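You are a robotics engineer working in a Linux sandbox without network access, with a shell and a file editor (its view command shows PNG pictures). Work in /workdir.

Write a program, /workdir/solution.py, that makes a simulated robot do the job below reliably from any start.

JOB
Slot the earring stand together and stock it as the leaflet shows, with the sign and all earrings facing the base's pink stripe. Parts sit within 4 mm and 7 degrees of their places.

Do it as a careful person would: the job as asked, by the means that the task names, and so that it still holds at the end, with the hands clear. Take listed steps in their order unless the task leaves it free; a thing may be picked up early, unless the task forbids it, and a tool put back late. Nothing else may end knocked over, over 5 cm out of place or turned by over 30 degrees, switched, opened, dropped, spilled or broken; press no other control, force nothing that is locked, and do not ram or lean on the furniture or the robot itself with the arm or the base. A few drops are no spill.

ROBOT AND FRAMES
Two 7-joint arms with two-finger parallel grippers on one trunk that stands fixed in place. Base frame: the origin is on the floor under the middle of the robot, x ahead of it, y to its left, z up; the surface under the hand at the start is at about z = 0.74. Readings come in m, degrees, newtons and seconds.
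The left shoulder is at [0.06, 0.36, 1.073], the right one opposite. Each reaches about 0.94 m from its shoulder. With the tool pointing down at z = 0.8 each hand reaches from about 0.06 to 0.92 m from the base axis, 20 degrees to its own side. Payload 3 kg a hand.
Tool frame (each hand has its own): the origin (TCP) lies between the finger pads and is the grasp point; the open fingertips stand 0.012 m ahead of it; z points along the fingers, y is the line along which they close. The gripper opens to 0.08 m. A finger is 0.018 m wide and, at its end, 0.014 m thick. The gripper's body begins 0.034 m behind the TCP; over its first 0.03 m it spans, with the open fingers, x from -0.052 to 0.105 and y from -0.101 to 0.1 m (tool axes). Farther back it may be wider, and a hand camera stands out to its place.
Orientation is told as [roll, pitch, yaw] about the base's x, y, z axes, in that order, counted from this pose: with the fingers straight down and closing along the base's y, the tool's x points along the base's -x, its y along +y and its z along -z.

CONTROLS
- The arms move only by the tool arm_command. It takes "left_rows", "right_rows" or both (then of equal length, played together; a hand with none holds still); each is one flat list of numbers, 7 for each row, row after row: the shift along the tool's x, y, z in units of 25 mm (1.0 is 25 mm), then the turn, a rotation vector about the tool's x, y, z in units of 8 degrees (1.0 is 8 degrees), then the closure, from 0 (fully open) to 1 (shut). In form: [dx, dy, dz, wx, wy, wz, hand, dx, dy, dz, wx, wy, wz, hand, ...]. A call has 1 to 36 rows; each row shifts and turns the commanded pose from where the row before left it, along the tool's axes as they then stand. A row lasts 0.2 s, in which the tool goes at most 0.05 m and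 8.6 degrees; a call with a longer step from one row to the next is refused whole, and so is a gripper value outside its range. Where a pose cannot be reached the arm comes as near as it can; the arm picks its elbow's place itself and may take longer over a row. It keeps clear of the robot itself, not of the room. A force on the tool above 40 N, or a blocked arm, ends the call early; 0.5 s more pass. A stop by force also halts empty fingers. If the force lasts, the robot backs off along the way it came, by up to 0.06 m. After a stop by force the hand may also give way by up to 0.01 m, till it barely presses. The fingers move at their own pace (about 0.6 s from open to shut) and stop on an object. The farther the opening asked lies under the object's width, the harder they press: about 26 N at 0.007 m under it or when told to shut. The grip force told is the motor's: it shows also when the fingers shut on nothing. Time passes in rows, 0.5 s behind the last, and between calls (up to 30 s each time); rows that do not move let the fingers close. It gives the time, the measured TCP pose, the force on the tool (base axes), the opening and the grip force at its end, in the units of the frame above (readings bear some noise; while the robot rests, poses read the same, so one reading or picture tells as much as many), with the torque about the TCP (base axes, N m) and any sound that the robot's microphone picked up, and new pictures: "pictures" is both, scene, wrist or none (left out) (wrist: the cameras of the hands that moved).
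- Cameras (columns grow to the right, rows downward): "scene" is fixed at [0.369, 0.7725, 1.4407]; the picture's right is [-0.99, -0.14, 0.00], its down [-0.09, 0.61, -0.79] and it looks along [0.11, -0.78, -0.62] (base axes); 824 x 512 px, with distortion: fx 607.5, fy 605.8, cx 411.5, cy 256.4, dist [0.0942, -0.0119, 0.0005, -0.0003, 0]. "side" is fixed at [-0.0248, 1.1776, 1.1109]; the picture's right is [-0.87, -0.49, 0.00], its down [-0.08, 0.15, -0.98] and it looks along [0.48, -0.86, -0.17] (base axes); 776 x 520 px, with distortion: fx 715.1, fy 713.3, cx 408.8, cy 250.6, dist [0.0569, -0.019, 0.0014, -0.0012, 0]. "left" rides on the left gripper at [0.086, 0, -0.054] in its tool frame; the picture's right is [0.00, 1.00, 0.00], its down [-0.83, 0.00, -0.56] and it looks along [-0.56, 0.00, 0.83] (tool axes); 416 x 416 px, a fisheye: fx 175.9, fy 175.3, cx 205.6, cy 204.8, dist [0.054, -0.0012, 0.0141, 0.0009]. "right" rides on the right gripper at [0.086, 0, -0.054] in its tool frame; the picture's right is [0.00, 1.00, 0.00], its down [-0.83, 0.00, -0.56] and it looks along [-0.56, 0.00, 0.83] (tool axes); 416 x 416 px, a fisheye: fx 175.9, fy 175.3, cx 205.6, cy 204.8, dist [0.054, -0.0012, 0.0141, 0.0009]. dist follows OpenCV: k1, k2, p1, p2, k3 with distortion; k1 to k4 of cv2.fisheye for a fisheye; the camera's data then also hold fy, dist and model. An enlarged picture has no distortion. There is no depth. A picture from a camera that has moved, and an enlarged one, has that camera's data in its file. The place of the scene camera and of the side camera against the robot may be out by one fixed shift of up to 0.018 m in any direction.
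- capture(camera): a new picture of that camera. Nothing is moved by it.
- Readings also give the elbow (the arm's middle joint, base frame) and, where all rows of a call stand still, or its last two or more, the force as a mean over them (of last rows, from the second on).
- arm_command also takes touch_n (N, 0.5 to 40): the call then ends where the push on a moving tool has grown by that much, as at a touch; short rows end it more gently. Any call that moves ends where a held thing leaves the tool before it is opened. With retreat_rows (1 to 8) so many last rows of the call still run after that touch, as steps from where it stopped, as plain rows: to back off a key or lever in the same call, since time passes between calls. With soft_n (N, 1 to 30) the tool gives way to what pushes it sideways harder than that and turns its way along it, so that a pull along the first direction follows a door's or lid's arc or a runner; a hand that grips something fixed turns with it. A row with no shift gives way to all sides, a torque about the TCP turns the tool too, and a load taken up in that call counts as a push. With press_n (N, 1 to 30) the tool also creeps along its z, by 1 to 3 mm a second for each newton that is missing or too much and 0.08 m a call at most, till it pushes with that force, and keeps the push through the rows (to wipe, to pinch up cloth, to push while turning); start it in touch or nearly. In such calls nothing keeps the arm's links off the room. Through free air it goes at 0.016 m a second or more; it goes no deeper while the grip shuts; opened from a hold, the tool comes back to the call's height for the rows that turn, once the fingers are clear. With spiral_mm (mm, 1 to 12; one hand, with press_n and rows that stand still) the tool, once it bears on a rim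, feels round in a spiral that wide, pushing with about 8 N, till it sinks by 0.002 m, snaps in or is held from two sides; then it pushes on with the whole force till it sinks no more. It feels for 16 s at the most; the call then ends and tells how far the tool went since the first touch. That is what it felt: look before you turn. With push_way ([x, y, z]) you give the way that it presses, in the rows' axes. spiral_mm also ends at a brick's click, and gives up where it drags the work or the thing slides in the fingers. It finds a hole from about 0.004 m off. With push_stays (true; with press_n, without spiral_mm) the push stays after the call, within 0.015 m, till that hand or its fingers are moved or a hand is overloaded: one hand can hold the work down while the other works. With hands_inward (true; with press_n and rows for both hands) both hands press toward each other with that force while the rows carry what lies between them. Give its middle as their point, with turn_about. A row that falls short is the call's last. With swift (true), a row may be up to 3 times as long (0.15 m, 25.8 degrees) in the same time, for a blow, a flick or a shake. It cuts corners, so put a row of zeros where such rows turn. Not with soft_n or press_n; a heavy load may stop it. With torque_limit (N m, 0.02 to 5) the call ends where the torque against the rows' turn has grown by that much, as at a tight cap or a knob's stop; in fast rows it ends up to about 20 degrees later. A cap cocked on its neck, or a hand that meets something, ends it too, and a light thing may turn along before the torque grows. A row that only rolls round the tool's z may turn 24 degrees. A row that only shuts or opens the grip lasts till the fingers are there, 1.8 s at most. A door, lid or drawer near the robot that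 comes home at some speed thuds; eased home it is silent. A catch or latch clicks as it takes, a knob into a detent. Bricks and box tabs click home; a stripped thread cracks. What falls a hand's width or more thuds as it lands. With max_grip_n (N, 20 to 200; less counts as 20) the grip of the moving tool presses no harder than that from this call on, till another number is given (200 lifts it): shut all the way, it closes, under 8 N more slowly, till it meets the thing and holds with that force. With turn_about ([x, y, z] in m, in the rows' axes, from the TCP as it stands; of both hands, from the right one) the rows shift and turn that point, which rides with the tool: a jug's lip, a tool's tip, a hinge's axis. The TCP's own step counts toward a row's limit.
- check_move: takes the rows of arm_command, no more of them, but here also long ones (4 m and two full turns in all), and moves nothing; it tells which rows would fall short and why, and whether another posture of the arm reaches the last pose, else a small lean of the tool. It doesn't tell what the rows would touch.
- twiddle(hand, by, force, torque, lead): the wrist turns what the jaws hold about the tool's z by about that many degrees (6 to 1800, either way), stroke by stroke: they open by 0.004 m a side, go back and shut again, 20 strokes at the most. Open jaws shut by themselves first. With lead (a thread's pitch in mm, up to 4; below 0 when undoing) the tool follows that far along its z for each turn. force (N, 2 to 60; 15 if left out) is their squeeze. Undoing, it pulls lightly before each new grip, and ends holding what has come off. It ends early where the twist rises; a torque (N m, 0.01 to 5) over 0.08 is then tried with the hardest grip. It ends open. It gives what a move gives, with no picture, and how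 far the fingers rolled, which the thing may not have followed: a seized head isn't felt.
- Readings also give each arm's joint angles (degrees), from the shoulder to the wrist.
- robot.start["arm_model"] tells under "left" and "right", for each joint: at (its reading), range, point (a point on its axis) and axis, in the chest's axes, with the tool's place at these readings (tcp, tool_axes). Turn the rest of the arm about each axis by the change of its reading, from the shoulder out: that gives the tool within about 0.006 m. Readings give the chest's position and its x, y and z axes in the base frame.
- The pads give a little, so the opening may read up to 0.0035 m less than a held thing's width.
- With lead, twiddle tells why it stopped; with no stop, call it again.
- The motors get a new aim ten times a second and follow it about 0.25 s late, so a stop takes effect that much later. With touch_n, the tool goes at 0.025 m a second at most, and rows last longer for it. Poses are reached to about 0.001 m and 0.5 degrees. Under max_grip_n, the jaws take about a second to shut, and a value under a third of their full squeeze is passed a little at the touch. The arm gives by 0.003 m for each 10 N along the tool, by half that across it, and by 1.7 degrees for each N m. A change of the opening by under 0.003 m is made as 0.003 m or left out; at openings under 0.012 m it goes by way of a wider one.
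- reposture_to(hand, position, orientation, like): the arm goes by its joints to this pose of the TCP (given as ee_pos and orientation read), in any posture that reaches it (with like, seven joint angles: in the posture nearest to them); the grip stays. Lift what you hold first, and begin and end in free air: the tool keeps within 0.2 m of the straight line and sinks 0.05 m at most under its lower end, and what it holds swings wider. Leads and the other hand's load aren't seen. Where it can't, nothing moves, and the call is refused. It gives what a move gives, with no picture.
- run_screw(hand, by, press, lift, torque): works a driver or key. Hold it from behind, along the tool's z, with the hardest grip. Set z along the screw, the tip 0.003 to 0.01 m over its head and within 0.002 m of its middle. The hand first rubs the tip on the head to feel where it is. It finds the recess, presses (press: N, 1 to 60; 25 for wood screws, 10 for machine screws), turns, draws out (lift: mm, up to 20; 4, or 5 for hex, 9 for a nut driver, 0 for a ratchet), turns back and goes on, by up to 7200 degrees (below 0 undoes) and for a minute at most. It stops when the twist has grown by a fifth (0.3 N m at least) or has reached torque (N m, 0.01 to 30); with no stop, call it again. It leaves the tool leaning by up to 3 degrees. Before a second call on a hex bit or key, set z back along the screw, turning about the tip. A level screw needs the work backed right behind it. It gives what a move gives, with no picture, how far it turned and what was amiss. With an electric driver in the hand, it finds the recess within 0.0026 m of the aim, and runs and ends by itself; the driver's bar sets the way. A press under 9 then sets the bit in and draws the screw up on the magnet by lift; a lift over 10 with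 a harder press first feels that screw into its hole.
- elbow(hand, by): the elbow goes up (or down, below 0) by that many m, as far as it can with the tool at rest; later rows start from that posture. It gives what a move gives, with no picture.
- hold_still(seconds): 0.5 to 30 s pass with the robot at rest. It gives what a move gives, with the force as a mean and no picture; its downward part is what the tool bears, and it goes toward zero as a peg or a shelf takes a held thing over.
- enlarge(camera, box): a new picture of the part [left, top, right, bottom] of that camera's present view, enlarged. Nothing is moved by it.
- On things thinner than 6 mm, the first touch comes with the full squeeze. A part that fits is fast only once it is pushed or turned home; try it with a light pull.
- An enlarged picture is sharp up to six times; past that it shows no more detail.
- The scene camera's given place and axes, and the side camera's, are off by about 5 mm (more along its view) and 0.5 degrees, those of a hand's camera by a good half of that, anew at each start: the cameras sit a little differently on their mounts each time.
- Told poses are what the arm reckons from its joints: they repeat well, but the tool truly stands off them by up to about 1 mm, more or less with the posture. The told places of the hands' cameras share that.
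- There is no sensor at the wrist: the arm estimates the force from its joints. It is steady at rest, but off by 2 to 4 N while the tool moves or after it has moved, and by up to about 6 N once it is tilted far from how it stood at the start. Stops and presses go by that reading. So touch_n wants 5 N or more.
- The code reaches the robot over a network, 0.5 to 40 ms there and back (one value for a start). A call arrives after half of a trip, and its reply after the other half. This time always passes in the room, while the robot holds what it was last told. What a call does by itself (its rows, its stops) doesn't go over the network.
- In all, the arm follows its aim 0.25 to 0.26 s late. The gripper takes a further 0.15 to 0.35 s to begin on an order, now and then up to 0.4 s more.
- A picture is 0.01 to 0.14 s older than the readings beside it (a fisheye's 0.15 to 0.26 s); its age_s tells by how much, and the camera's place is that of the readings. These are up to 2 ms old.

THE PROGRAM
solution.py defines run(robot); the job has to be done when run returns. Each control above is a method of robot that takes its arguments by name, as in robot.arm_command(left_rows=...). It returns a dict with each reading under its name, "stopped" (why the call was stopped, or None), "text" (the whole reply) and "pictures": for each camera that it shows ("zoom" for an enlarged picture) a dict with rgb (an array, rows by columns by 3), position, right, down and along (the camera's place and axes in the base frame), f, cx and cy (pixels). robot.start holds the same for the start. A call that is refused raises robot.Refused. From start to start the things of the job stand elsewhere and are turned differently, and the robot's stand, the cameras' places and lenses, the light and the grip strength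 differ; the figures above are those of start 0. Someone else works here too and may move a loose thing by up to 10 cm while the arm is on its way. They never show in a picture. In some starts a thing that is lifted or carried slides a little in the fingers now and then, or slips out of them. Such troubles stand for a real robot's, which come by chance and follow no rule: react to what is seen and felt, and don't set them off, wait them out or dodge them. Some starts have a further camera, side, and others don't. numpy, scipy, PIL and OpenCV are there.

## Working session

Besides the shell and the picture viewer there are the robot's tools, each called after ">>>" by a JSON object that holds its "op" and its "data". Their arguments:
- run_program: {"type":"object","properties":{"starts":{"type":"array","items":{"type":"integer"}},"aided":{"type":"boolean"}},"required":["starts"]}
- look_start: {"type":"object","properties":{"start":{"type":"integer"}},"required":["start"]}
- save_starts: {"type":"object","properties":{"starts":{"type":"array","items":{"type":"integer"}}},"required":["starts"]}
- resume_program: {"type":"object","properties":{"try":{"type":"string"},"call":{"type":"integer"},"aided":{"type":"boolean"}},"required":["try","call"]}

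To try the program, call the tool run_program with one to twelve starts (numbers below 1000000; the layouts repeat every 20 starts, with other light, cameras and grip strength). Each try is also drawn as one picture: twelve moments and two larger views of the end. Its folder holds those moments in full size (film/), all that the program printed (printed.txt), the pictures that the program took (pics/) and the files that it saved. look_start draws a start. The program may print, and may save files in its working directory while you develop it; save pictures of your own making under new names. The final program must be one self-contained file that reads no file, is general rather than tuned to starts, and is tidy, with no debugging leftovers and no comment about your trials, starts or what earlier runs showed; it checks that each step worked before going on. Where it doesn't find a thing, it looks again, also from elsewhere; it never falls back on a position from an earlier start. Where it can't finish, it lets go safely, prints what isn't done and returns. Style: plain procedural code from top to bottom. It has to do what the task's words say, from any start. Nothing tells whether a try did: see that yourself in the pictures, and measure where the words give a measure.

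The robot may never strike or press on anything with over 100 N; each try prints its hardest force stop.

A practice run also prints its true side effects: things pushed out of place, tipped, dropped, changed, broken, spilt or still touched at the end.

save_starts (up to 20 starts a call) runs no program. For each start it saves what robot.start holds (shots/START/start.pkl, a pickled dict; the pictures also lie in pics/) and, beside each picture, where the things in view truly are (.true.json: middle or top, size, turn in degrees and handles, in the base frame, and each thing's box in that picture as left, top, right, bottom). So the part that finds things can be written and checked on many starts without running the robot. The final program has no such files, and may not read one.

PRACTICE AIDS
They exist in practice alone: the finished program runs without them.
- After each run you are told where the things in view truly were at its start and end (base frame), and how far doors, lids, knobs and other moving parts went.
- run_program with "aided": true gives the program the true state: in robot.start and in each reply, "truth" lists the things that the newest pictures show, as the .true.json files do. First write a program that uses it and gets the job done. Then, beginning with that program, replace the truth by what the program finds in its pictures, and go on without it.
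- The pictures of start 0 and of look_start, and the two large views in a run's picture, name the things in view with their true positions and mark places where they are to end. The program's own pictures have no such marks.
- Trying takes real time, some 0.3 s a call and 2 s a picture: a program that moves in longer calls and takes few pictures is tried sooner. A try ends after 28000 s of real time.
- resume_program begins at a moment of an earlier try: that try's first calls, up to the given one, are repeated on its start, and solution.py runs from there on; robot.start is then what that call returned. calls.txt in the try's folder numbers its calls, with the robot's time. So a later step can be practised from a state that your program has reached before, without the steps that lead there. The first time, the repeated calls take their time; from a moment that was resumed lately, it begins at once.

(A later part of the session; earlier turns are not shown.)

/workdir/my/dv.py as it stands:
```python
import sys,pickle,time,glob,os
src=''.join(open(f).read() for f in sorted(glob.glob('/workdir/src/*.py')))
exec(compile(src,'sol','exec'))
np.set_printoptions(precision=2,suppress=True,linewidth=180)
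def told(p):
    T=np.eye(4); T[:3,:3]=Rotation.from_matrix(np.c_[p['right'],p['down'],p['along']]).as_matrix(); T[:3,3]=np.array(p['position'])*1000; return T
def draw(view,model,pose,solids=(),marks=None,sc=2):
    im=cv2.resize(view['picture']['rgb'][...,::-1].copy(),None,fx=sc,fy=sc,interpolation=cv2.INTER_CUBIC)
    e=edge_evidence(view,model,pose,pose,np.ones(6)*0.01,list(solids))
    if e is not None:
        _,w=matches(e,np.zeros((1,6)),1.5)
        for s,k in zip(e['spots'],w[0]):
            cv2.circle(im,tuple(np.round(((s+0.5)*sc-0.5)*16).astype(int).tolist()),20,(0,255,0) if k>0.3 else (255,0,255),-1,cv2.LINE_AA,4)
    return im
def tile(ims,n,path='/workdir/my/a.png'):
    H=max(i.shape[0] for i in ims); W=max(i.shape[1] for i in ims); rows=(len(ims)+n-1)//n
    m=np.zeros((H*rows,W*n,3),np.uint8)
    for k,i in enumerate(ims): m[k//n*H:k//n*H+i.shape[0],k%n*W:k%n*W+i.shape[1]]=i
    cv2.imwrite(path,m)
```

```bash
cd /workdir; cat src/e_work.py
```

```text
# ---------------------------------------------------------------- choosing and taking a part

KINDS = {
    'side': {'travel': 12, 'entry': 12, 'spread': (2, 2, 0.7, 0.2, 0.5, 1.5)},
    'rail': {'travel': 12, 'entry': 12},
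    'sign': {'travel': 30, 'entry': 15, 'spread': (2, 2, 0.7, 1, 0.1, 1.5)},
    'card': {'spread': (2, 2, 0.5, 2, 0.2, 1.5)},
}
ALONG_RAIL = (0, -25, 25, -48, 48, -72, 72, -95, 95)
# Where each part can be pinched: spots whose y is the line of closing, how far behind them the tool may stop,
# the part's width there, and the opening. The first way holds it well enough for putting it in.
PINCHES = {
    'side': [([frame(0, 72, 152, rz=90)], (0,), 6, 24),
             ([frame(0, y, z, rz=90) for y, z in ((72, 115), (72, 70), (72, 12), (38, 78), (-4, 44), (-50, 10), (0, 0))], (0,), 6, 22),
             ([frame(0, 72, z) for z in (110, 130, 155)], (8, 10), 24, 36),
             ([frame(0, -46, 16, rx=90)], (8, 10), 32, 44)],
    'rail': [([frame(x, 0, -7.5) for x in ALONG_RAIL], (8, 10.5, 12.5), 26, 35),
             ([frame(x, 0, -7.5, rx=90) for x in ALONG_RAIL], (8, 14), 15, 26)],
    'sign': [([frame(x, 0, 44) for x in (0, -25, 25, -50, 50, -75, 75)], (0, 6, 11), 4, 22),
             ([frame(x, 0, z) for x, z in ((0, 8), (-55, 8), (55, 8), (-90, 30), (90, 30))], (0, 8), 4, 20),
             ([frame(x, 0, 26, rx=90) for x in (0, -35, 35, -65, 65)], (8, 10), 52, 66)],
    'card': [([frame(0, 0, 55)], (0,), 1.5, 16)],
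}


def grasps_of(thing):
    """All the tool poses, in a part's own axes, at which the hand fits round it, each with a price."""
    kind, grasps = thing['kind'], []
    for index, (spots, backs, width, opening) in enumerate(PINCHES[kind]):
        for spot, angle, back, flip in product(spots, [0] if kind == 'card' else range(0, 360, 12), backs, (0, 180)):
            pose = spot @ frame(ry=angle) @ frame(z=back, rz=flip) @ DOWN
            if distances(pose, approach_blocks(opening), thing['shape']['body']).min() > 3:
                price = (spot[0, 3] / 50) ** 2 + (back - backs[0]) / 6 + (flip / 180 if kind == 'side' else 0) + min(index, 1)
                grasps.append({'pose': pose, 'width': width, 'opening': opening, 'firm': index == 0, 'price': price})
    return grasps


def ways_to_hold(pose, grasps, steepest, points):
    """Each hand and grasp that has room when the part is at this pose, with what it costs: (cost, hand, grasp)."""
    ways = []
    for grasp in grasps:
        goal = pose @ grasp['pose']
        lean = lean_of(goal @ DOWN)
        free = clearance(goal, approach_blocks(grasp['opening']), points) if lean < steepest else 0
        for hand in OTHER if free > 1 else ():
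            cost = grasp['price'] / 2 + (lean / 28) ** 2 + 10 * max(1 - free / 6, 0) ** 2
            cost += 4 * max(strain(hand, goal), strain(hand, goal @ frame(z=-50))) + norm(goal[:2, 3] - shoulder(hand)[:2]) / 2000
            ways.append((cost, hand, grasp))
    return ways


def meeting(giver, given, taken):
    """The easiest pose of a part for passing it from one hand's grasp to the other's, with what it costs."""
    up, across = -unit(given[:3, 2] + taken[:3, 2]), unit(taken[:3, 2] - given[:3, 2]) * OUTWARD[giver]
    middle = np.r_[np.c_[np.cross(across, up), across, up, (given + taken)[:3, 3] / 2], [(0, 0, 0, 1)]]
    options = []
    for x, rx, ry, rz in product((430, 530), (-20, 0, 20), (-25, 0, 25), (-30, 0, 30)):
        pose = frame(x, 0, 1150, rx, ry, rz) @ inv(middle)
        cost = strain(giver, pose @ given) + strain(OTHER[giver], pose @ taken @ frame(z=-30))
        options.append((8 * cost + norm((rx, ry, rz)) / 50, pose))
    return min(options, key=lambda option: option[0])


def plan(things, places):
    """The easiest way to bring one of the parts to one of the places, passing it from hand to hand if need be.

    A part that has fallen goes first, as it may lie in the way of the others.
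    """
    kind = things[0]['kind']
    if kind not in state['grasps']:
        state['grasps'][kind] = grasps_of(things[0])
    grasps, picks = state['grasps'][kind], []
    for thing in things:
        for cost, hand, grasp in ways_to_hold(thing['pose'], grasps, 60, obstacles(thing)):
            crossing = -apply(thing['pose'] @ grasp['pose'], (0, 0, -150))[1] * OUTWARD[hand]
            picks.append((cost + max(crossing - 100, 0) / 20 - 40 * thing['fallen'], hand, grasp, thing))
    picks = [(0, hand, thing['grasp'], thing) for hand, thing in state['held'].items() if thing] or picks
    points = np.zeros((0, 3)) if kind == 'card' else obstacles(*things)
    puts = [(*way, place) for place in places
            for way in ways_to_hold(stand()['pose'] @ place, [grasp for grasp in grasps if grasp['firm']], 27, points)]
    pairs = [(pick[0] + put[0] + 14 * (pick[1] != put[1]), pick, put) for pick in picks for put in puts
             if (pick[2] is put[2] if pick[1] == put[1] else -0.75 < pick[2]['pose'][:3, 2] @ put[2]['pose'][:3, 2] < 0.5)]
    best, least, meetings, body = None, 50, 0, filled(approach_blocks(35), 12)
    for cost, (_, hand, grasp, thing), (_, last_hand, last_grasp, place) in sorted(pairs, key=lambda pair: pair[0]):
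        if cost >= least:
            break
        extra, pose = 0, None
        if hand != last_hand:
            apart = distances(grasp['pose'], hand_blocks(grasp['opening']), apply(last_grasp['pose'], body)).min()
            if apart < 10 or meetings > 60:
                continue
            extra, pose = meeting(hand, grasp['pose'], last_grasp['pose'])
            extra, meetings = extra + max(30 - apart, 0) / 5, meetings + 1
        if cost + extra < least:
            best, least = (thing, place, (hand, grasp), pose, (last_hand, last_grasp)), cost + extra
    if not best:
        raise Trouble('the %s cannot be reached' % kind)
    print('PLAN', best[2][0], kind, round(least, 2), six(best[2][1]['pose'] @ DOWN), best[2][1]['width'], state['readings']['time'],
          '' if best[3] is None else ('HANDOVER', six(best[4][1]['pose'] @ DOWN)))
    return best


def look_closely(hand, thing, grasp):
    """Corrects a part's pose from just behind its grasp: from one side if it stands in its nest, else from two."""
    poses = [backed_off(hand, thing['pose'] @ grasp['pose'] @ frame(y=aside), 22, least=44) for aside in (-40, 40)]
    nested, views = thing['on'] is not None and 'spread' in KINDS[thing['kind']], []
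    for pose in sorted(poses, key=lambda pose: 100 * strain(hand, pose) + norm(pose[:2, 3]) / 10)[:1 if nested else 2]:
        go(hand, pose, slack=30)
        views.append(look(hand, outline(thing), margin=15))
    if nested:
        found = fit_widely(views, thing['shape'], thing['pose'], KINDS[thing['kind']]['spread'], solids_around(thing))
        note('take', views, thing['shape'], found, thing['pose'])
        foot = frame(*apply(found['pose'], (0, 0, 5)), rz=yaw_of(found['pose']))
        upright = [foot @ frame(rx=lean) @ frame(z=-5) for lean in ((0, -3, 3) if thing['kind'] == 'card' else (0,))]
        found['pose'] = min(upright, key=lambda pose: max(strain(hand, pose @ grasp['pose'] @ frame(z=-30)), 0.03))
    else:
        found = fit_loose(views, thing, thing['pose'], (0.5, 1, 2.5))
        note('take', views, thing['shape'], found, thing['pose'])
    if found['support'] < 0.45:
        thing['lost'] = thing is not state['held'][OTHER[hand]]
        raise Trouble('the %s is not where it was' % thing['kind'])
    thing['pose'] = found['pose']


def take(hand, thing, grasp):
    """Grips a part, after a close look at it, and frees it from where it lies or from the other hand."""
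    other = OTHER[hand]
    if not state['held'][other]:
        park(other)
    state['opening'][hand] = grasp['opening']
    look_closely(hand, thing, grasp)
    goal = thing['pose'] @ grasp['pose']
    if clearance(goal, approach_blocks(grasp['opening']), obstacles(thing)) < -1:
        raise Trouble('there is no room to grip the %s' % thing['kind'])
    if state['held'][other]:
        thing['hold'] = inv(tool(other)) @ thing['pose']
    go(hand, backed_off(hand, goal, 12, least=30))
    if not drive(hand, [goal], step=5, touch=8) and grasp['firm']:
        settle_on(hand, goal, 0.5)
    if differ(tool(hand), goal)[0] > 6:
        raise Trouble('the fingers did not get round the %s' % thing['kind'])
    grip(hand, 0)
    print('gap', gap_of(hand), six(inv(goal) @ tool(hand)), state['readings'][hand + '_contact_force'])
    if abs(gap_of(hand) - grasp['width'] + 0.4) > 0.8 + grasp['width'] / 15:
        raise Trouble('the %s was missed' % thing['kind'])
    if state['held'][other]:
        state['held'][other] = None
        grip(other, thing['grasp']['opening'])
        drive(other, [state['aim'][other] @ frame(z=-70)], step=15)
    x, _, z, _, tilt, _ = six(inv(tool(hand)) @ goal)
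    thing.update(hold=frame(x, 0, z, ry=tilt) @ inv(grasp['pose']), grasp=grasp, on=None)
    state['held'][hand] = thing
    drive(hand, [raised(state['aim'][hand], 18)], step=6)
    park(other)


def release(hand, place, opening):
    """Opens the fingers, and takes note that the part now sits at this place on the stand."""
    state['held'][hand].update(on=stand(), place=place, pose=stand()['pose'] @ place)
    state['held'][hand] = None
    grip(hand, opening)


# ---------------------------------------------------------------- putting parts into the stand

SLOT_DEPTH = 10
LOOSE = 6
NUDGES = ((0, 0), (0, 0), (0, 0.6), (0, -0.6), (-0.9, 0), (0.9, 0))


def check_hold(hand):
    """Sees with the hand's own camera how the part sits in the fingers, where it may have slid.

    That camera sees a plate edge on: its long edges tell where it is across, its steps and corners where it is along.
    """
    thing = state['held'][hand]
    model, hold = thing['shape'], thing['hold']
    points = outline(thing, hold)
    view = look(hand, apply(tool(hand), points[points[:, 0] > -25]), margin=14)
    pose, spread = view['tool'] @ hold, (0.7, 0.4, 2, 0.1, 0.8, 0.1)
    pivot = view['tool'] @ frame(ry=np.degrees(np.arctan2(-hold[0, 2], -hold[2, 2])))
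    factors = [(1, 1, along, 1, 1, 1) for along in (1, 2.5, 6)]
    if thing['kind'] != 'card':
        view['solids'] = [(view['tool'], finger_blocks(gap_of(hand)))]
    across = {'support': 1}
    if thing['kind'] != 'rail':
        across = fit([view], model, pose, (0, 0.4, 0, 0.1, 0, 0.1), pivot=pivot)
        pose, spread = across['pose'], (0.3, 0.2, 2, 0.1, 0.2, 0.1)
    if thing['kind'] == 'card':
        ends = abs(model['ways'] @ hold[1, :3]) > 0.9
        model = {**model, 'points': model['points'][ends].repeat(3, 0), 'ways': model['ways'][ends].repeat(3, 0)}
        spread, factors = (0.3, 0, 2, 0, 0.2, 0), (1, 2.5, 6)
    found = fit_widely([view], model, pose, spread, pivot=pivot, factors=factors)
    note('own %.2f' % across['support'], [view], model, found, view['tool'] @ hold, pivot)
    thing['pose'] = found['pose'] if found['support'] > (0.45 if thing['kind'] == 'card' else 0.3) else pose
    thing['hold'] = inv(view['tool']) @ thing['pose']


def locate_stand(view, but=None):
    """Corrects the stand's pose from a view of it."""
    parts = [part for part in parts_on(stand()) if part['kind'] in ('side', 'rail') and part is not but]
    model = joined([(np.eye(4), BASE)] + [(part['place'], part['shape']) for part in parts])
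    found = fit([view], model, stand()['pose'], (2, 2, 0.7, 0.05, 0.05, 0.7), solids_around(stand(), *parts))
    note('stand', [view], model, found, stand()['pose'])
    if found['support'] < 0.4:
        raise Trouble('the stand is not where it was')
    relocate(stand(), found['pose'])


def hover(hand, pose, points):
    """Takes the held part to a pose above its place, checks how it is held, and looks at these points of the stand."""
    go(hand, pose @ inv(state['held'][hand]['hold']))
    check_hold(hand)
    view = look(hand, points, margin=20)
    locate_stand(view)
    return view


def put(hand, place):
    """Lowers a side, a rail or the sign into its place and lets go of it."""
    thing = state['held'][hand]
    travel, entry = KINDS[thing['kind']]['travel'], KINDS[thing['kind']]['entry']
    for nudge in NUDGES:
        hover(hand, raised(stand()['pose'] @ place, travel + 20), outline(thing, stand()['pose'] @ place))
        goal, left = stand()['pose'] @ place @ inv(thing['hold']) @ frame(*nudge), travel + 4
        settle_on(hand, raised(goal, left), 0.3, thing['hold'][:3, 3])
        print('settled', six(inv(stand()['pose'] @ place) @ tool(hand) @ thing['hold']))
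        for force in (8, 18):
            through = drive(hand, [raised(state['aim'][hand], -left - 0.5)], step=2.5, touch=force)
            left = (tool(hand) - goal)[2, 3]
            print('down', through, six(inv(stand()['pose'] @ place) @ tool(hand) @ thing['hold']), state['readings'][hand + '_contact_force'], state['readings']['time'])
            if not 1.5 < left < entry - 4:
                break
        if left < entry - 4:
            break
        print('MISS')
    else:
        raise Trouble('the %s does not go in' % thing['kind'])
    release(hand, place, thing['grasp']['width'] + 9)
    above = raised(state['aim'][hand], 50)
    front = apply(stand()['pose'], (0, -200, 0))
    drive(hand, [above, min((above @ frame(y=aside) for aside in (-40, 40)), key=lambda pose: norm(pose[:3, 3] - front))], step=15)


def card_entry(slot, lean):
    """The pose of a card that leans forward by so much, with its lower edge as deep in the slot as it will go."""
    depth = min(1.2 + 0.45 / np.tan(np.radians(lean)), 5)
    return slot @ frame(z=-1, rx=lean) @ frame(z=1 - depth)


def card_finish(slot, hold, lean):
    """The tool pose at which the tip of the opened front finger has pushed a card upright in its slot."""
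    tip = apply(inv(hold), (0, 0, 12))[2]
    return slot @ frame(0, -0.7, 58 - SLOT_DEPTH - 3.5, rx=lean) @ frame(0, LOOSE / 2, -tip) @ inv(hold)


def least_lean(pose_at, points):
    for lean in np.arange(3, 35.0):
        if all(clearance(raised(pose_at(lean), up), hand_blocks(LOOSE), points) > 2.5 for up in (0, 5, 10, 15, 25)):
            return lean
    raise Trouble('there is no room for the hand')


def put_card(hand, place):
    """Sets a card into its slot leaning forward, so that the hand clears the sign, and pushes it upright till it drops."""
    card = state['held'][hand]
    points = np.concatenate([outline(thing) for thing in known(card) if thing['kind'] != 'side'])
    rail = min((part for part in parts_on(stand()) if part['kind'] == 'rail'), key=lambda part: abs(part['place'][1, 3] - place[1, 3]))

    def slot():
        return rail['pose'] @ inv(rail['place']) @ place @ frame(z=SLOT_DEPTH)

    def lean():
        return least_lean(lambda angle: card_entry(slot(), angle) @ inv(card['hold']), points)

    for nudge in NUDGES:
        view = hover(hand, raised(card_entry(slot(), lean()), 16), outline(rail))
        found = fit([view], RAIL, rail['pose'], (0.25, 0.25, 0.1, 0.05, 0.02, 0.1), solids_around(rail))
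        note('rail', [view], RAIL, found, rail['pose'])
        rail['pose'] = found['pose']
        angle = lean()
        entry = card_entry(slot() @ frame(*nudge), angle)
        depth = slot()[2, 3] - entry[2, 3]
        settle_on(hand, raised(entry, depth + 2.5) @ inv(card['hold']), 0.3, card['hold'][:3, 3])
        above = (tool(hand) @ card['hold'] - entry)[2, 3]
        print('lean', angle, 'settled', six(inv(entry) @ raised(tool(hand), -above) @ card['hold']), state['readings'][hand + '_contact_force'])
        through = drive(hand, [raised(state['aim'][hand], -above - 0.3)], step=1.5, touch=8)
        off = six(inv(entry) @ tool(hand) @ card['hold'])
        print('down', through, round(depth, 1), off, state['readings'][hand + '_contact_force'], state['readings']['time'])
        if off[2] < depth - 1.2:
            break
        print('MISS')
    else:
        raise Trouble('the card does not go in')
    release(hand, place, LOOSE)
    bias = inv(tool(hand)) @ state['aim'][hand]
    if angle > 4:
        last = least_lean(lambda angle: card_finish(slot(), card['hold'], angle), points)
        drive(hand, [card_finish(slot(), card['hold'], max(last, angle)) @ bias], step=2.5)
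    drive(hand, [state['aim'][hand] @ frame(z=-25)], step=8)
    drive(hand, [frame(*slot()[:3, 1] * -45) @ state['aim'][hand] @ frame(z=-10)])


def check_seated(hand, thing):
    """Makes sure, with the hand's camera, that the part is all the way down in its place."""
    view = look(hand, outline(thing), margin=20)
    locate_stand(view, thing)
    spread = (1.5, 0.5, 3, 2, 4, 0.5) if thing['kind'] == 'card' else (1, 1, 2, 1, 1, 1)
    found = fit([view], thing['shape'], thing['pose'], spread, solids_around(thing))
    note('after', [view], thing['shape'], found, thing['pose'])
    backward = thing['kind'] == 'sign' and pinkness([view], found['pose'] @ LABEL) < -0.05
    if thing['kind'] == 'sign':
        print('PINK', pinkness([view], found['pose'] @ LABEL))
    if found['support'] < 0.4 or any(differ(thing['pose'], found['pose']) > (3, 6)) or backward:
        thing.update(lost=True, fallen=True)
        raise Trouble('the %s does not sit right' % thing['kind'])


# ---------------------------------------------------------------- the job

ATTEMPTS = 6


def leaflet_steps():
    """The parts in the order of the leaflet: name, kind, colour, and the poses on the stand that will do."""
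    steps = [('a side', 'side', None, [frame(x)]) for x in (-SIDE_X, SIDE_X)]
    steps += [('a rail', 'rail', None, [frame(0, y, z + 15, rz=turn) for turn in (0, 180)]) for y, z in TIERS]
    steps += [('the sign', 'sign', None, [frame(0, POST_Y, POST_TOP - 30)])]
    return steps + [('a %s card' % colour, 'card', colour, [frame(x, y, z + 15 - SLOT_DEPTH)])
                    for colour, (y, z) in zip(COLOURS, TIERS[::-1]) for x in COLUMNS]


def back_away():
    """Draws the empty hands back from whatever is between their fingers."""
    for hand in OTHER:
        if not state['held'][hand] and gap_of(hand) < 75:
            grip(hand, min(gap_of(hand) + 8, 80))
            drive(hand, [state['aim'][hand] @ frame(z=-45)], step=15)


def fit_part(kind, colour, places):
    """Brings one part to its place. Where something goes amiss, it looks at the table anew and tries again."""
    for attempt in range(ATTEMPTS):
        try:
            if attempt:
                back_away()
                from_any_vantage(survey_again)
                find_lost(places)
            if any(part['place'] is place for part in parts_on(stand()) for place in places):
                return
            thing, place, first, pose, last = plan([part for part in unused(kind) if part['colour'] == colour], places)
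            if not state['held'][first[0]]:
                take(first[0], thing, first[1])
            if pose is not None:
                go(first[0], pose @ first[1]['pose'], slack=20)
                take(last[0], thing, last[1])
            (put_card if kind == 'card' else put)(last[0], place)
            check_seated(last[0], thing)
            return
        except Trouble as trouble:
            print('TROUBLE', trouble)
            save('trouble%d' % len(LOG))
            if attempt == ATTEMPTS - 1:
                raise


def put_back(hand):
    """Lowers a held part to where it was found, until it touches, and lets go of it."""
    thing = state['held'][hand]
    goal = thing['home'] @ inv(thing['hold'])
    if lean_of(goal @ DOWN) > 60:
        goal = frame(*goal[:3, 3]) @ DOWN
    go(hand, raised(goal, 200), slack=60)
    drive(hand, [goal], step=5, touch=8)
    state['held'][hand] = None
    back_away()


def leave():
    """Ends with both hands empty and clear of the things."""
    back_away()
    for hand in OTHER:
        if state['held'][hand]:
            park(OTHER[hand])
            put_back(hand)
    for hand in sorted(OTHER, key=lambda hand: tool(hand)[1, 3] * OUTWARD[hand]):
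        park(hand)


def run(robot):
    steps = leaflet_steps()
    try:
        begin(robot)
        from_any_vantage(survey)
        while steps:
            fit_part(*steps[0][1:])
            steps.pop(0)
            save('state%d' % len(steps), False)
    except Trouble as trouble:
        print('Stopped, because %s. Not done: %s.' % (trouble, ', '.join(step[0] for step in steps)))
    finally:
        save()
    try:
        if state['things']:
            leave()
    except Trouble as trouble:
        print('The hands could not be put aside, because %s.' % trouble)
```

```bash
cd /workdir; ls runs | tail -20; cat my/st.py my/show.py my/sub.py; ls runs/022_start103 | head -40
```

```text
019_start80
019_start81
019_start85
019_start90
019_start92
019_start93
019_start94
019_start95
020_start73
020_start88
021_start100
021_start101
021_start109
021_start114
022_start100
022_start103
022_start107
022_start111
022_start116
022_start118
import sys,re,glob
for d in sorted(glob.glob('/workdir/runs/%s_*'%sys.argv[1])):
    k='';out=[];n=0;wide=0;lo={}
    for l in open(d+'/debug.txt'):
        if l.startswith('PLAN'):
            k=l.split()[2]; n+=1
            if 'HANDOVER' in l: out.append('HANDOVER '+k)
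        m=re.match(r'\s+(\d+) own (\S+) (\S+) \[(.*)\]',l)
        if m:
            v=[float(x) for x in m.group(4).split()]
            if abs(v[2])>1.6 or abs(v[0])>1.2 or abs(v[4])>1.2 or float(m.group(3))<0.45 or float(m.group(2))<0.45: out.append('%s#%s %s/%s x%.1f z%.1f t%.1f'%(k,m.group(1),m.group(2),m.group(3),v[0],v[2],v[4]))
        m=re.match(r'\s+(\d+) (take|after|stand|refine|recognise|hunt|leaflet|cal) (?:\w+ lean \d+ )?(\S+) ',l)
        if m: lo[m.group(2)]=min(lo.get(m.group(2),(9,0)),(float(m.group(3)),m.group(1)))
        if l.startswith('MISS'): out.append('MISS '+k)
        if l.startswith('SHORT'): out.append('SHORT '+k)
        if l.startswith('   settle 7'): out.append('UNSETTLED')
        if l.startswith(('TROUBLE','INJECT')): out.append(l.strip()[:50]+' (%d)'%n)
        if l.startswith('WIDE right'): wide=min(wide,float(l.split(',')[1]))
    print(d.split('_')[-1],wide,' | '.join(out),'\n     low:',' '.join('%s %.2f#%s'%(a,*b) for a,b in lo.items() if b[0]<0.6))
exec(open('/workdir/my/dv.py').read())
run=glob.glob('/workdir/runs/'+sys.argv[1].replace(':','_start').zfill(3)+('' if ':' in sys.argv[1] else '_*'))[0]
L=pickle.load(open(run+'/log.pkl','rb'))
n=int(sys.argv[2]); sc=float(sys.argv[3]); ims=[]
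for a in sys.argv[4:]:
    l=L[int(a.rstrip('r'))]
    for v in l['views']:
        if a.endswith('r') or l.get('model') is None: im=cv2.resize(v['picture']['rgb'][...,::-1].copy(),None,fx=sc,fy=sc,interpolation=cv2.INTER_CUBIC)
        else: im=draw(v,l['model'],l['pose'],sc=sc)
        cv2.putText(im,a+' '+l['tag']+' %.2f'%l.get('support',0),(4,14),0,0.5,(0,255,255),1); ims.append(im)
tile(ims,n)
def sub(path, *pairs):
    s=open(path).read()
    for a,b in zip(pairs[::2],pairs[1::2]):
        assert a in s, (path,a)
        s=s.replace(a,b)
    open(path,'w').write(s)
def between(path, a, b, new):
    s=open(path).read()
    i=s.index(a); j=s.index(b,i) if b else len(s)
    open(path,'w').write(s[:i]+new+s[j:])
calls.txt
debug.txt
film
film.png
log.pkl
pics
printed.txt
solution.py
state.pkl
state1.pkl
state2.pkl
state3.pkl
state4.pkl
state5.pkl
track.txt
trouble19.pkl
trouble38.pkl
trouble46.pkl
trouble70.pkl
trouble75.pkl
trouble79.pkl
trouble83.pkl
trouble87.pkl
trouble91.pkl
```

```bash
cd /workdir; for s in 107; do echo == $s; grep -nE "PLAN|TROUBLE|INJECT|SHORT|STOP|hunt|Stopped|WIDE|again" runs/022_start$s/debug.txt | cut -c1-260; done
```

```text
== 107
1:DROPPLAN {0: 10, 2: 7, 5: 5}
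22:WIDE left [-0.1431, 0.453, 1.3112] [ 367.87  296.74 1083.79    4.02  -18.    -26.29]
23:WIDE left [-0.1261, 0.473, 1.3159] [ 365.47  349.44 1063.19    3.92   -8.86  -47.8 ]
25:  15 hunt rail lean 2 0.83 [407.52 290.1  770.36  95.23]
27:  16 hunt rail lean 1 0.76 [461.28 295.57 771.77 -84.9 ]
29:  17 hunt rail lean 15 0.83 [312.85 243.45 764.97 -92.75]
30:PLAN right side 0.53 [  0.  72. 152.   0.  -0.  90.] 6 99.9 
33:INJECT side 0 [ 491.88    2.06 1002.29   -0.     -0.2    -2.  ]
34:STOP right the held thing left the tool [ 491.88    2.06 1002.29   -0.     -0.2    -2.  ] 132.0 0.0
35:TROUBLE the side slipped out of the fingers
44:  25 hunt side lean 90 0.8 [425.07 -54.25 761.94 -89.01]
45:PLAN right side -16.15 [  9.51  72.   126.91 145.62   0.   105.8 ] 24 157.7 ('HANDOVER', array([  0.,  72., 152.,   0.,  -0.,  90.]))
47:STOP right stopped in row 6 (right hand): the force on the tool changed by as much as was asked; the  [493.74  75.14 774.02  14.28 -13.38  89.8 ] 176.8 35.7
63:PLAN right side 0.48 [  0.  72. 152.   0.  -0.  90.] 6 226.3 
75:PLAN left rail 0.78 [ -1.66   0.     0.33 -18.82  -0.   179.01] 26 255.9 
78:INJECT rail 2 [392.06 166.86 936.02   9.14   9.46 -87.66]
79:STOP left the held thing left the tool [392.06 166.86 936.02   9.14   9.46 -87.66] 283.2 0.0
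80:TROUBLE the rail slipped out of the fingers
88:WIDE left [-0.0291, 0.429, 1.3788] [ 405.69  289.06 1041.13   -0.15    0.17  -97.  ]
89:WIDE left [-0.0861, 0.4259, 1.3569] [ 351.1   265.75 1040.39    0.24   -0.03  -67.1 ]
90:WIDE left [-0.144, 0.4231, 1.3199] [ 295.2   242.75 1040.09    0.16   -0.16  -37.1 ]
92:  44 hunt rail lean 0 0.83 [408.01 289.32 769.15  95.14]
93:PLAN left rail -38.81 [ -2.18   0.     2.77 -18.82  -0.   179.01] 26 315.2 
94:WIDE left [-0.0311, 0.4271, 1.3802] [302.71 159.77 984.98   2.92   0.5   -4.11]
108:PLAN left rail 1.04 [ 1.66  0.    0.33  0.   12.    0.  ] 26 357.1 
118:PLAN left rail 2.01 [  1.66   0.     0.33  18.82   0.   179.01] 26 387.7 
120:STOP left stopped in row 7 (left hand): the force on the tool changed by as much as was asked; the c [310.87 242.1  765.23  -6.3  -28.6   88.06] 403.6 35.4
122:SHORT left [322.17 228.3  953.93  -9.11 -26.94  99.74] [455.75   4.38 897.83  -9.7   -9.15 -91.99] [142.9, 33.8, -110.8, 149.4, -162.9, -33.0, -60.3]
123:TROUBLE the hand fell short of its goal
125:SHORT left [330.87 232.6  981.73 -11.71 -22.51  86.33] [ 356.  230. 1136.    0.   -0.    0.] [154.6, 30.3, -127.8, 150.0, -164.9, -32.7, -77.7]
126:again: the hand fell short of its goal
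127:SHORT left [349.77 252.3  999.93 -15.37 -19.65  86.55] [ 416.  320. 1136.    0.   -0.    0.] [159.2, 27.7, -140.8, 149.3, -164.9, -32.5, -85.3]
128:again: the hand fell short of its goal
129:SHORT left [ 350.17  250.6  1000.53  -15.35  -19.09   83.79] [ 326.  170. 1136.    0.   -0.    0.] [160.2, 27.1, -142.0, 149.1, -164.7, -32.5, -88.5]
130:TROUBLE the hand fell short of its goal
132:SHORT left [ 351.07  249.8  1001.63  -15.09  -19.13   81.2 ] [ 356.  230. 1136.    0.   -0.    0.] [160.8, 26.8, -142.6, 148.9, -164.9, -32.5, -90.9]
133:again: the hand fell short of its goal
134:SHORT left [ 354.27  253.4  1003.33  -14.79  -18.75   77.78] [ 416.  320. 1136.    0.   -0.    0.] [161.6, 26.1, -144.8, 148.7, -164.8, -32.5, -95.9]
135:again: the hand fell short of its goal
136:SHORT left [ 353.27  251.2  1004.33  -14.49  -18.76   75.1 ] [ 326.  170. 1136.    0.   -0.    0.] [162.3, 26.1, -145.1, 148.6, -164.9, -32.7, -98.1]
137:TROUBLE the hand fell short of its goal
139:SHORT left [ 353.87  251.1  1004.73  -14.82  -18.35   72.64] [ 356.  230. 1136.    0.   -0.    0.] [164.0, 25.6, -147.3, 148.7, -164.7, -32.5, -101.1]
140:again: the hand fell short of its goal
141:SHORT left [ 357.07  252.9  1005.23  -14.42  -18.37   70.27] [ 416.  320. 1136.    0.   -0.    0.] [163.9, 25.0, -147.9, 148.3, -164.9, -32.5, -104.2]
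142:again: the hand fell short of its goal
143:SHORT left [ 355.97  250.9  1005.83  -14.07  -18.37   68.11] [ 326.  170. 1136.    0.   -0.    0.] [164.1, 25.1, -147.7, 148.2, -164.8, -32.7, -106.0]
144:TROUBLE the hand fell short of its goal
146:SHORT left [ 356.97  251.8  1006.53  -14.27  -18.13   66.63] [ 356.  230. 1136.    0.   -0.    0.] [164.8, 24.8, -149.1, 148.2, -164.5, -32.7, -108.3]
147:again: the hand fell short of its goal
148:SHORT left [ 358.17  253.3  1007.33  -14.29  -18.52   65.52] [ 416.  320. 1136.    0.   -0.    0.] [164.8, 24.9, -149.5, 148.2, -164.5, -32.5, -109.8]
149:again: the hand fell short of its goal
150:SHORT left [ 358.47  253.2  1007.03  -13.85  -18.24   65.07] [ 326.  170. 1136.    0.   -0.    0.] [164.6, 24.5, -149.1, 147.9, -164.9, -32.8, -109.9]
151:TROUBLE the hand fell short of its goal
153:SHORT left [ 358.67  253.3  1006.83  -13.92  -18.17   64.58] [ 356.  230. 1136.    0.   -0.    0.] [164.8, 24.4, -149.5, 147.9, -164.7, -32.7, -110.7]
154:again: the hand fell short of its goal
155:SHORT left [ 360.97  254.9  1007.03  -13.87  -18.31   63.22] [ 416.  320. 1136.    0.   -0.    0.] [164.8, 24.2, -150.1, 147.8, -164.5, -32.5, -112.7]
156:again: the hand fell short of its goal
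157:SHORT left [ 360.97  254.8  1007.83  -13.94  -18.24   62.72] [ 326.  170. 1136.    0.   -0.    0.] [164.8, 24.2, -150.4, 147.8, -164.2, -32.6, -113.8]
158:TROUBLE the hand fell short of its goal
160:Stopped, because the hand fell short of its goal. Not done: a rail, the sign.
162:SHORT left [329.37 246.2  974.73  -5.96 -25.57  75.39] [312.46 241.72 966.06  -0.98 -23.84  88.18] [148.2, 33.7, -122.8, 151.0, -162.4, -33.1, -92.2]
163:STOP left stopped in row 6 (left hand): the force on the tool changed by as much as was asked; the c [314.27 241.8  767.53  -1.65 -24.49  88.52] 527.6 25.5
164:SHORT left [ 361.07  309.9   934.73   14.36    3.43 -132.15] [ 420.    384.65 1070.      0.     -0.      0.  ] [116.6, 18.7, -109.1, 146.1, -162.4, -32.9, 40.8]
```

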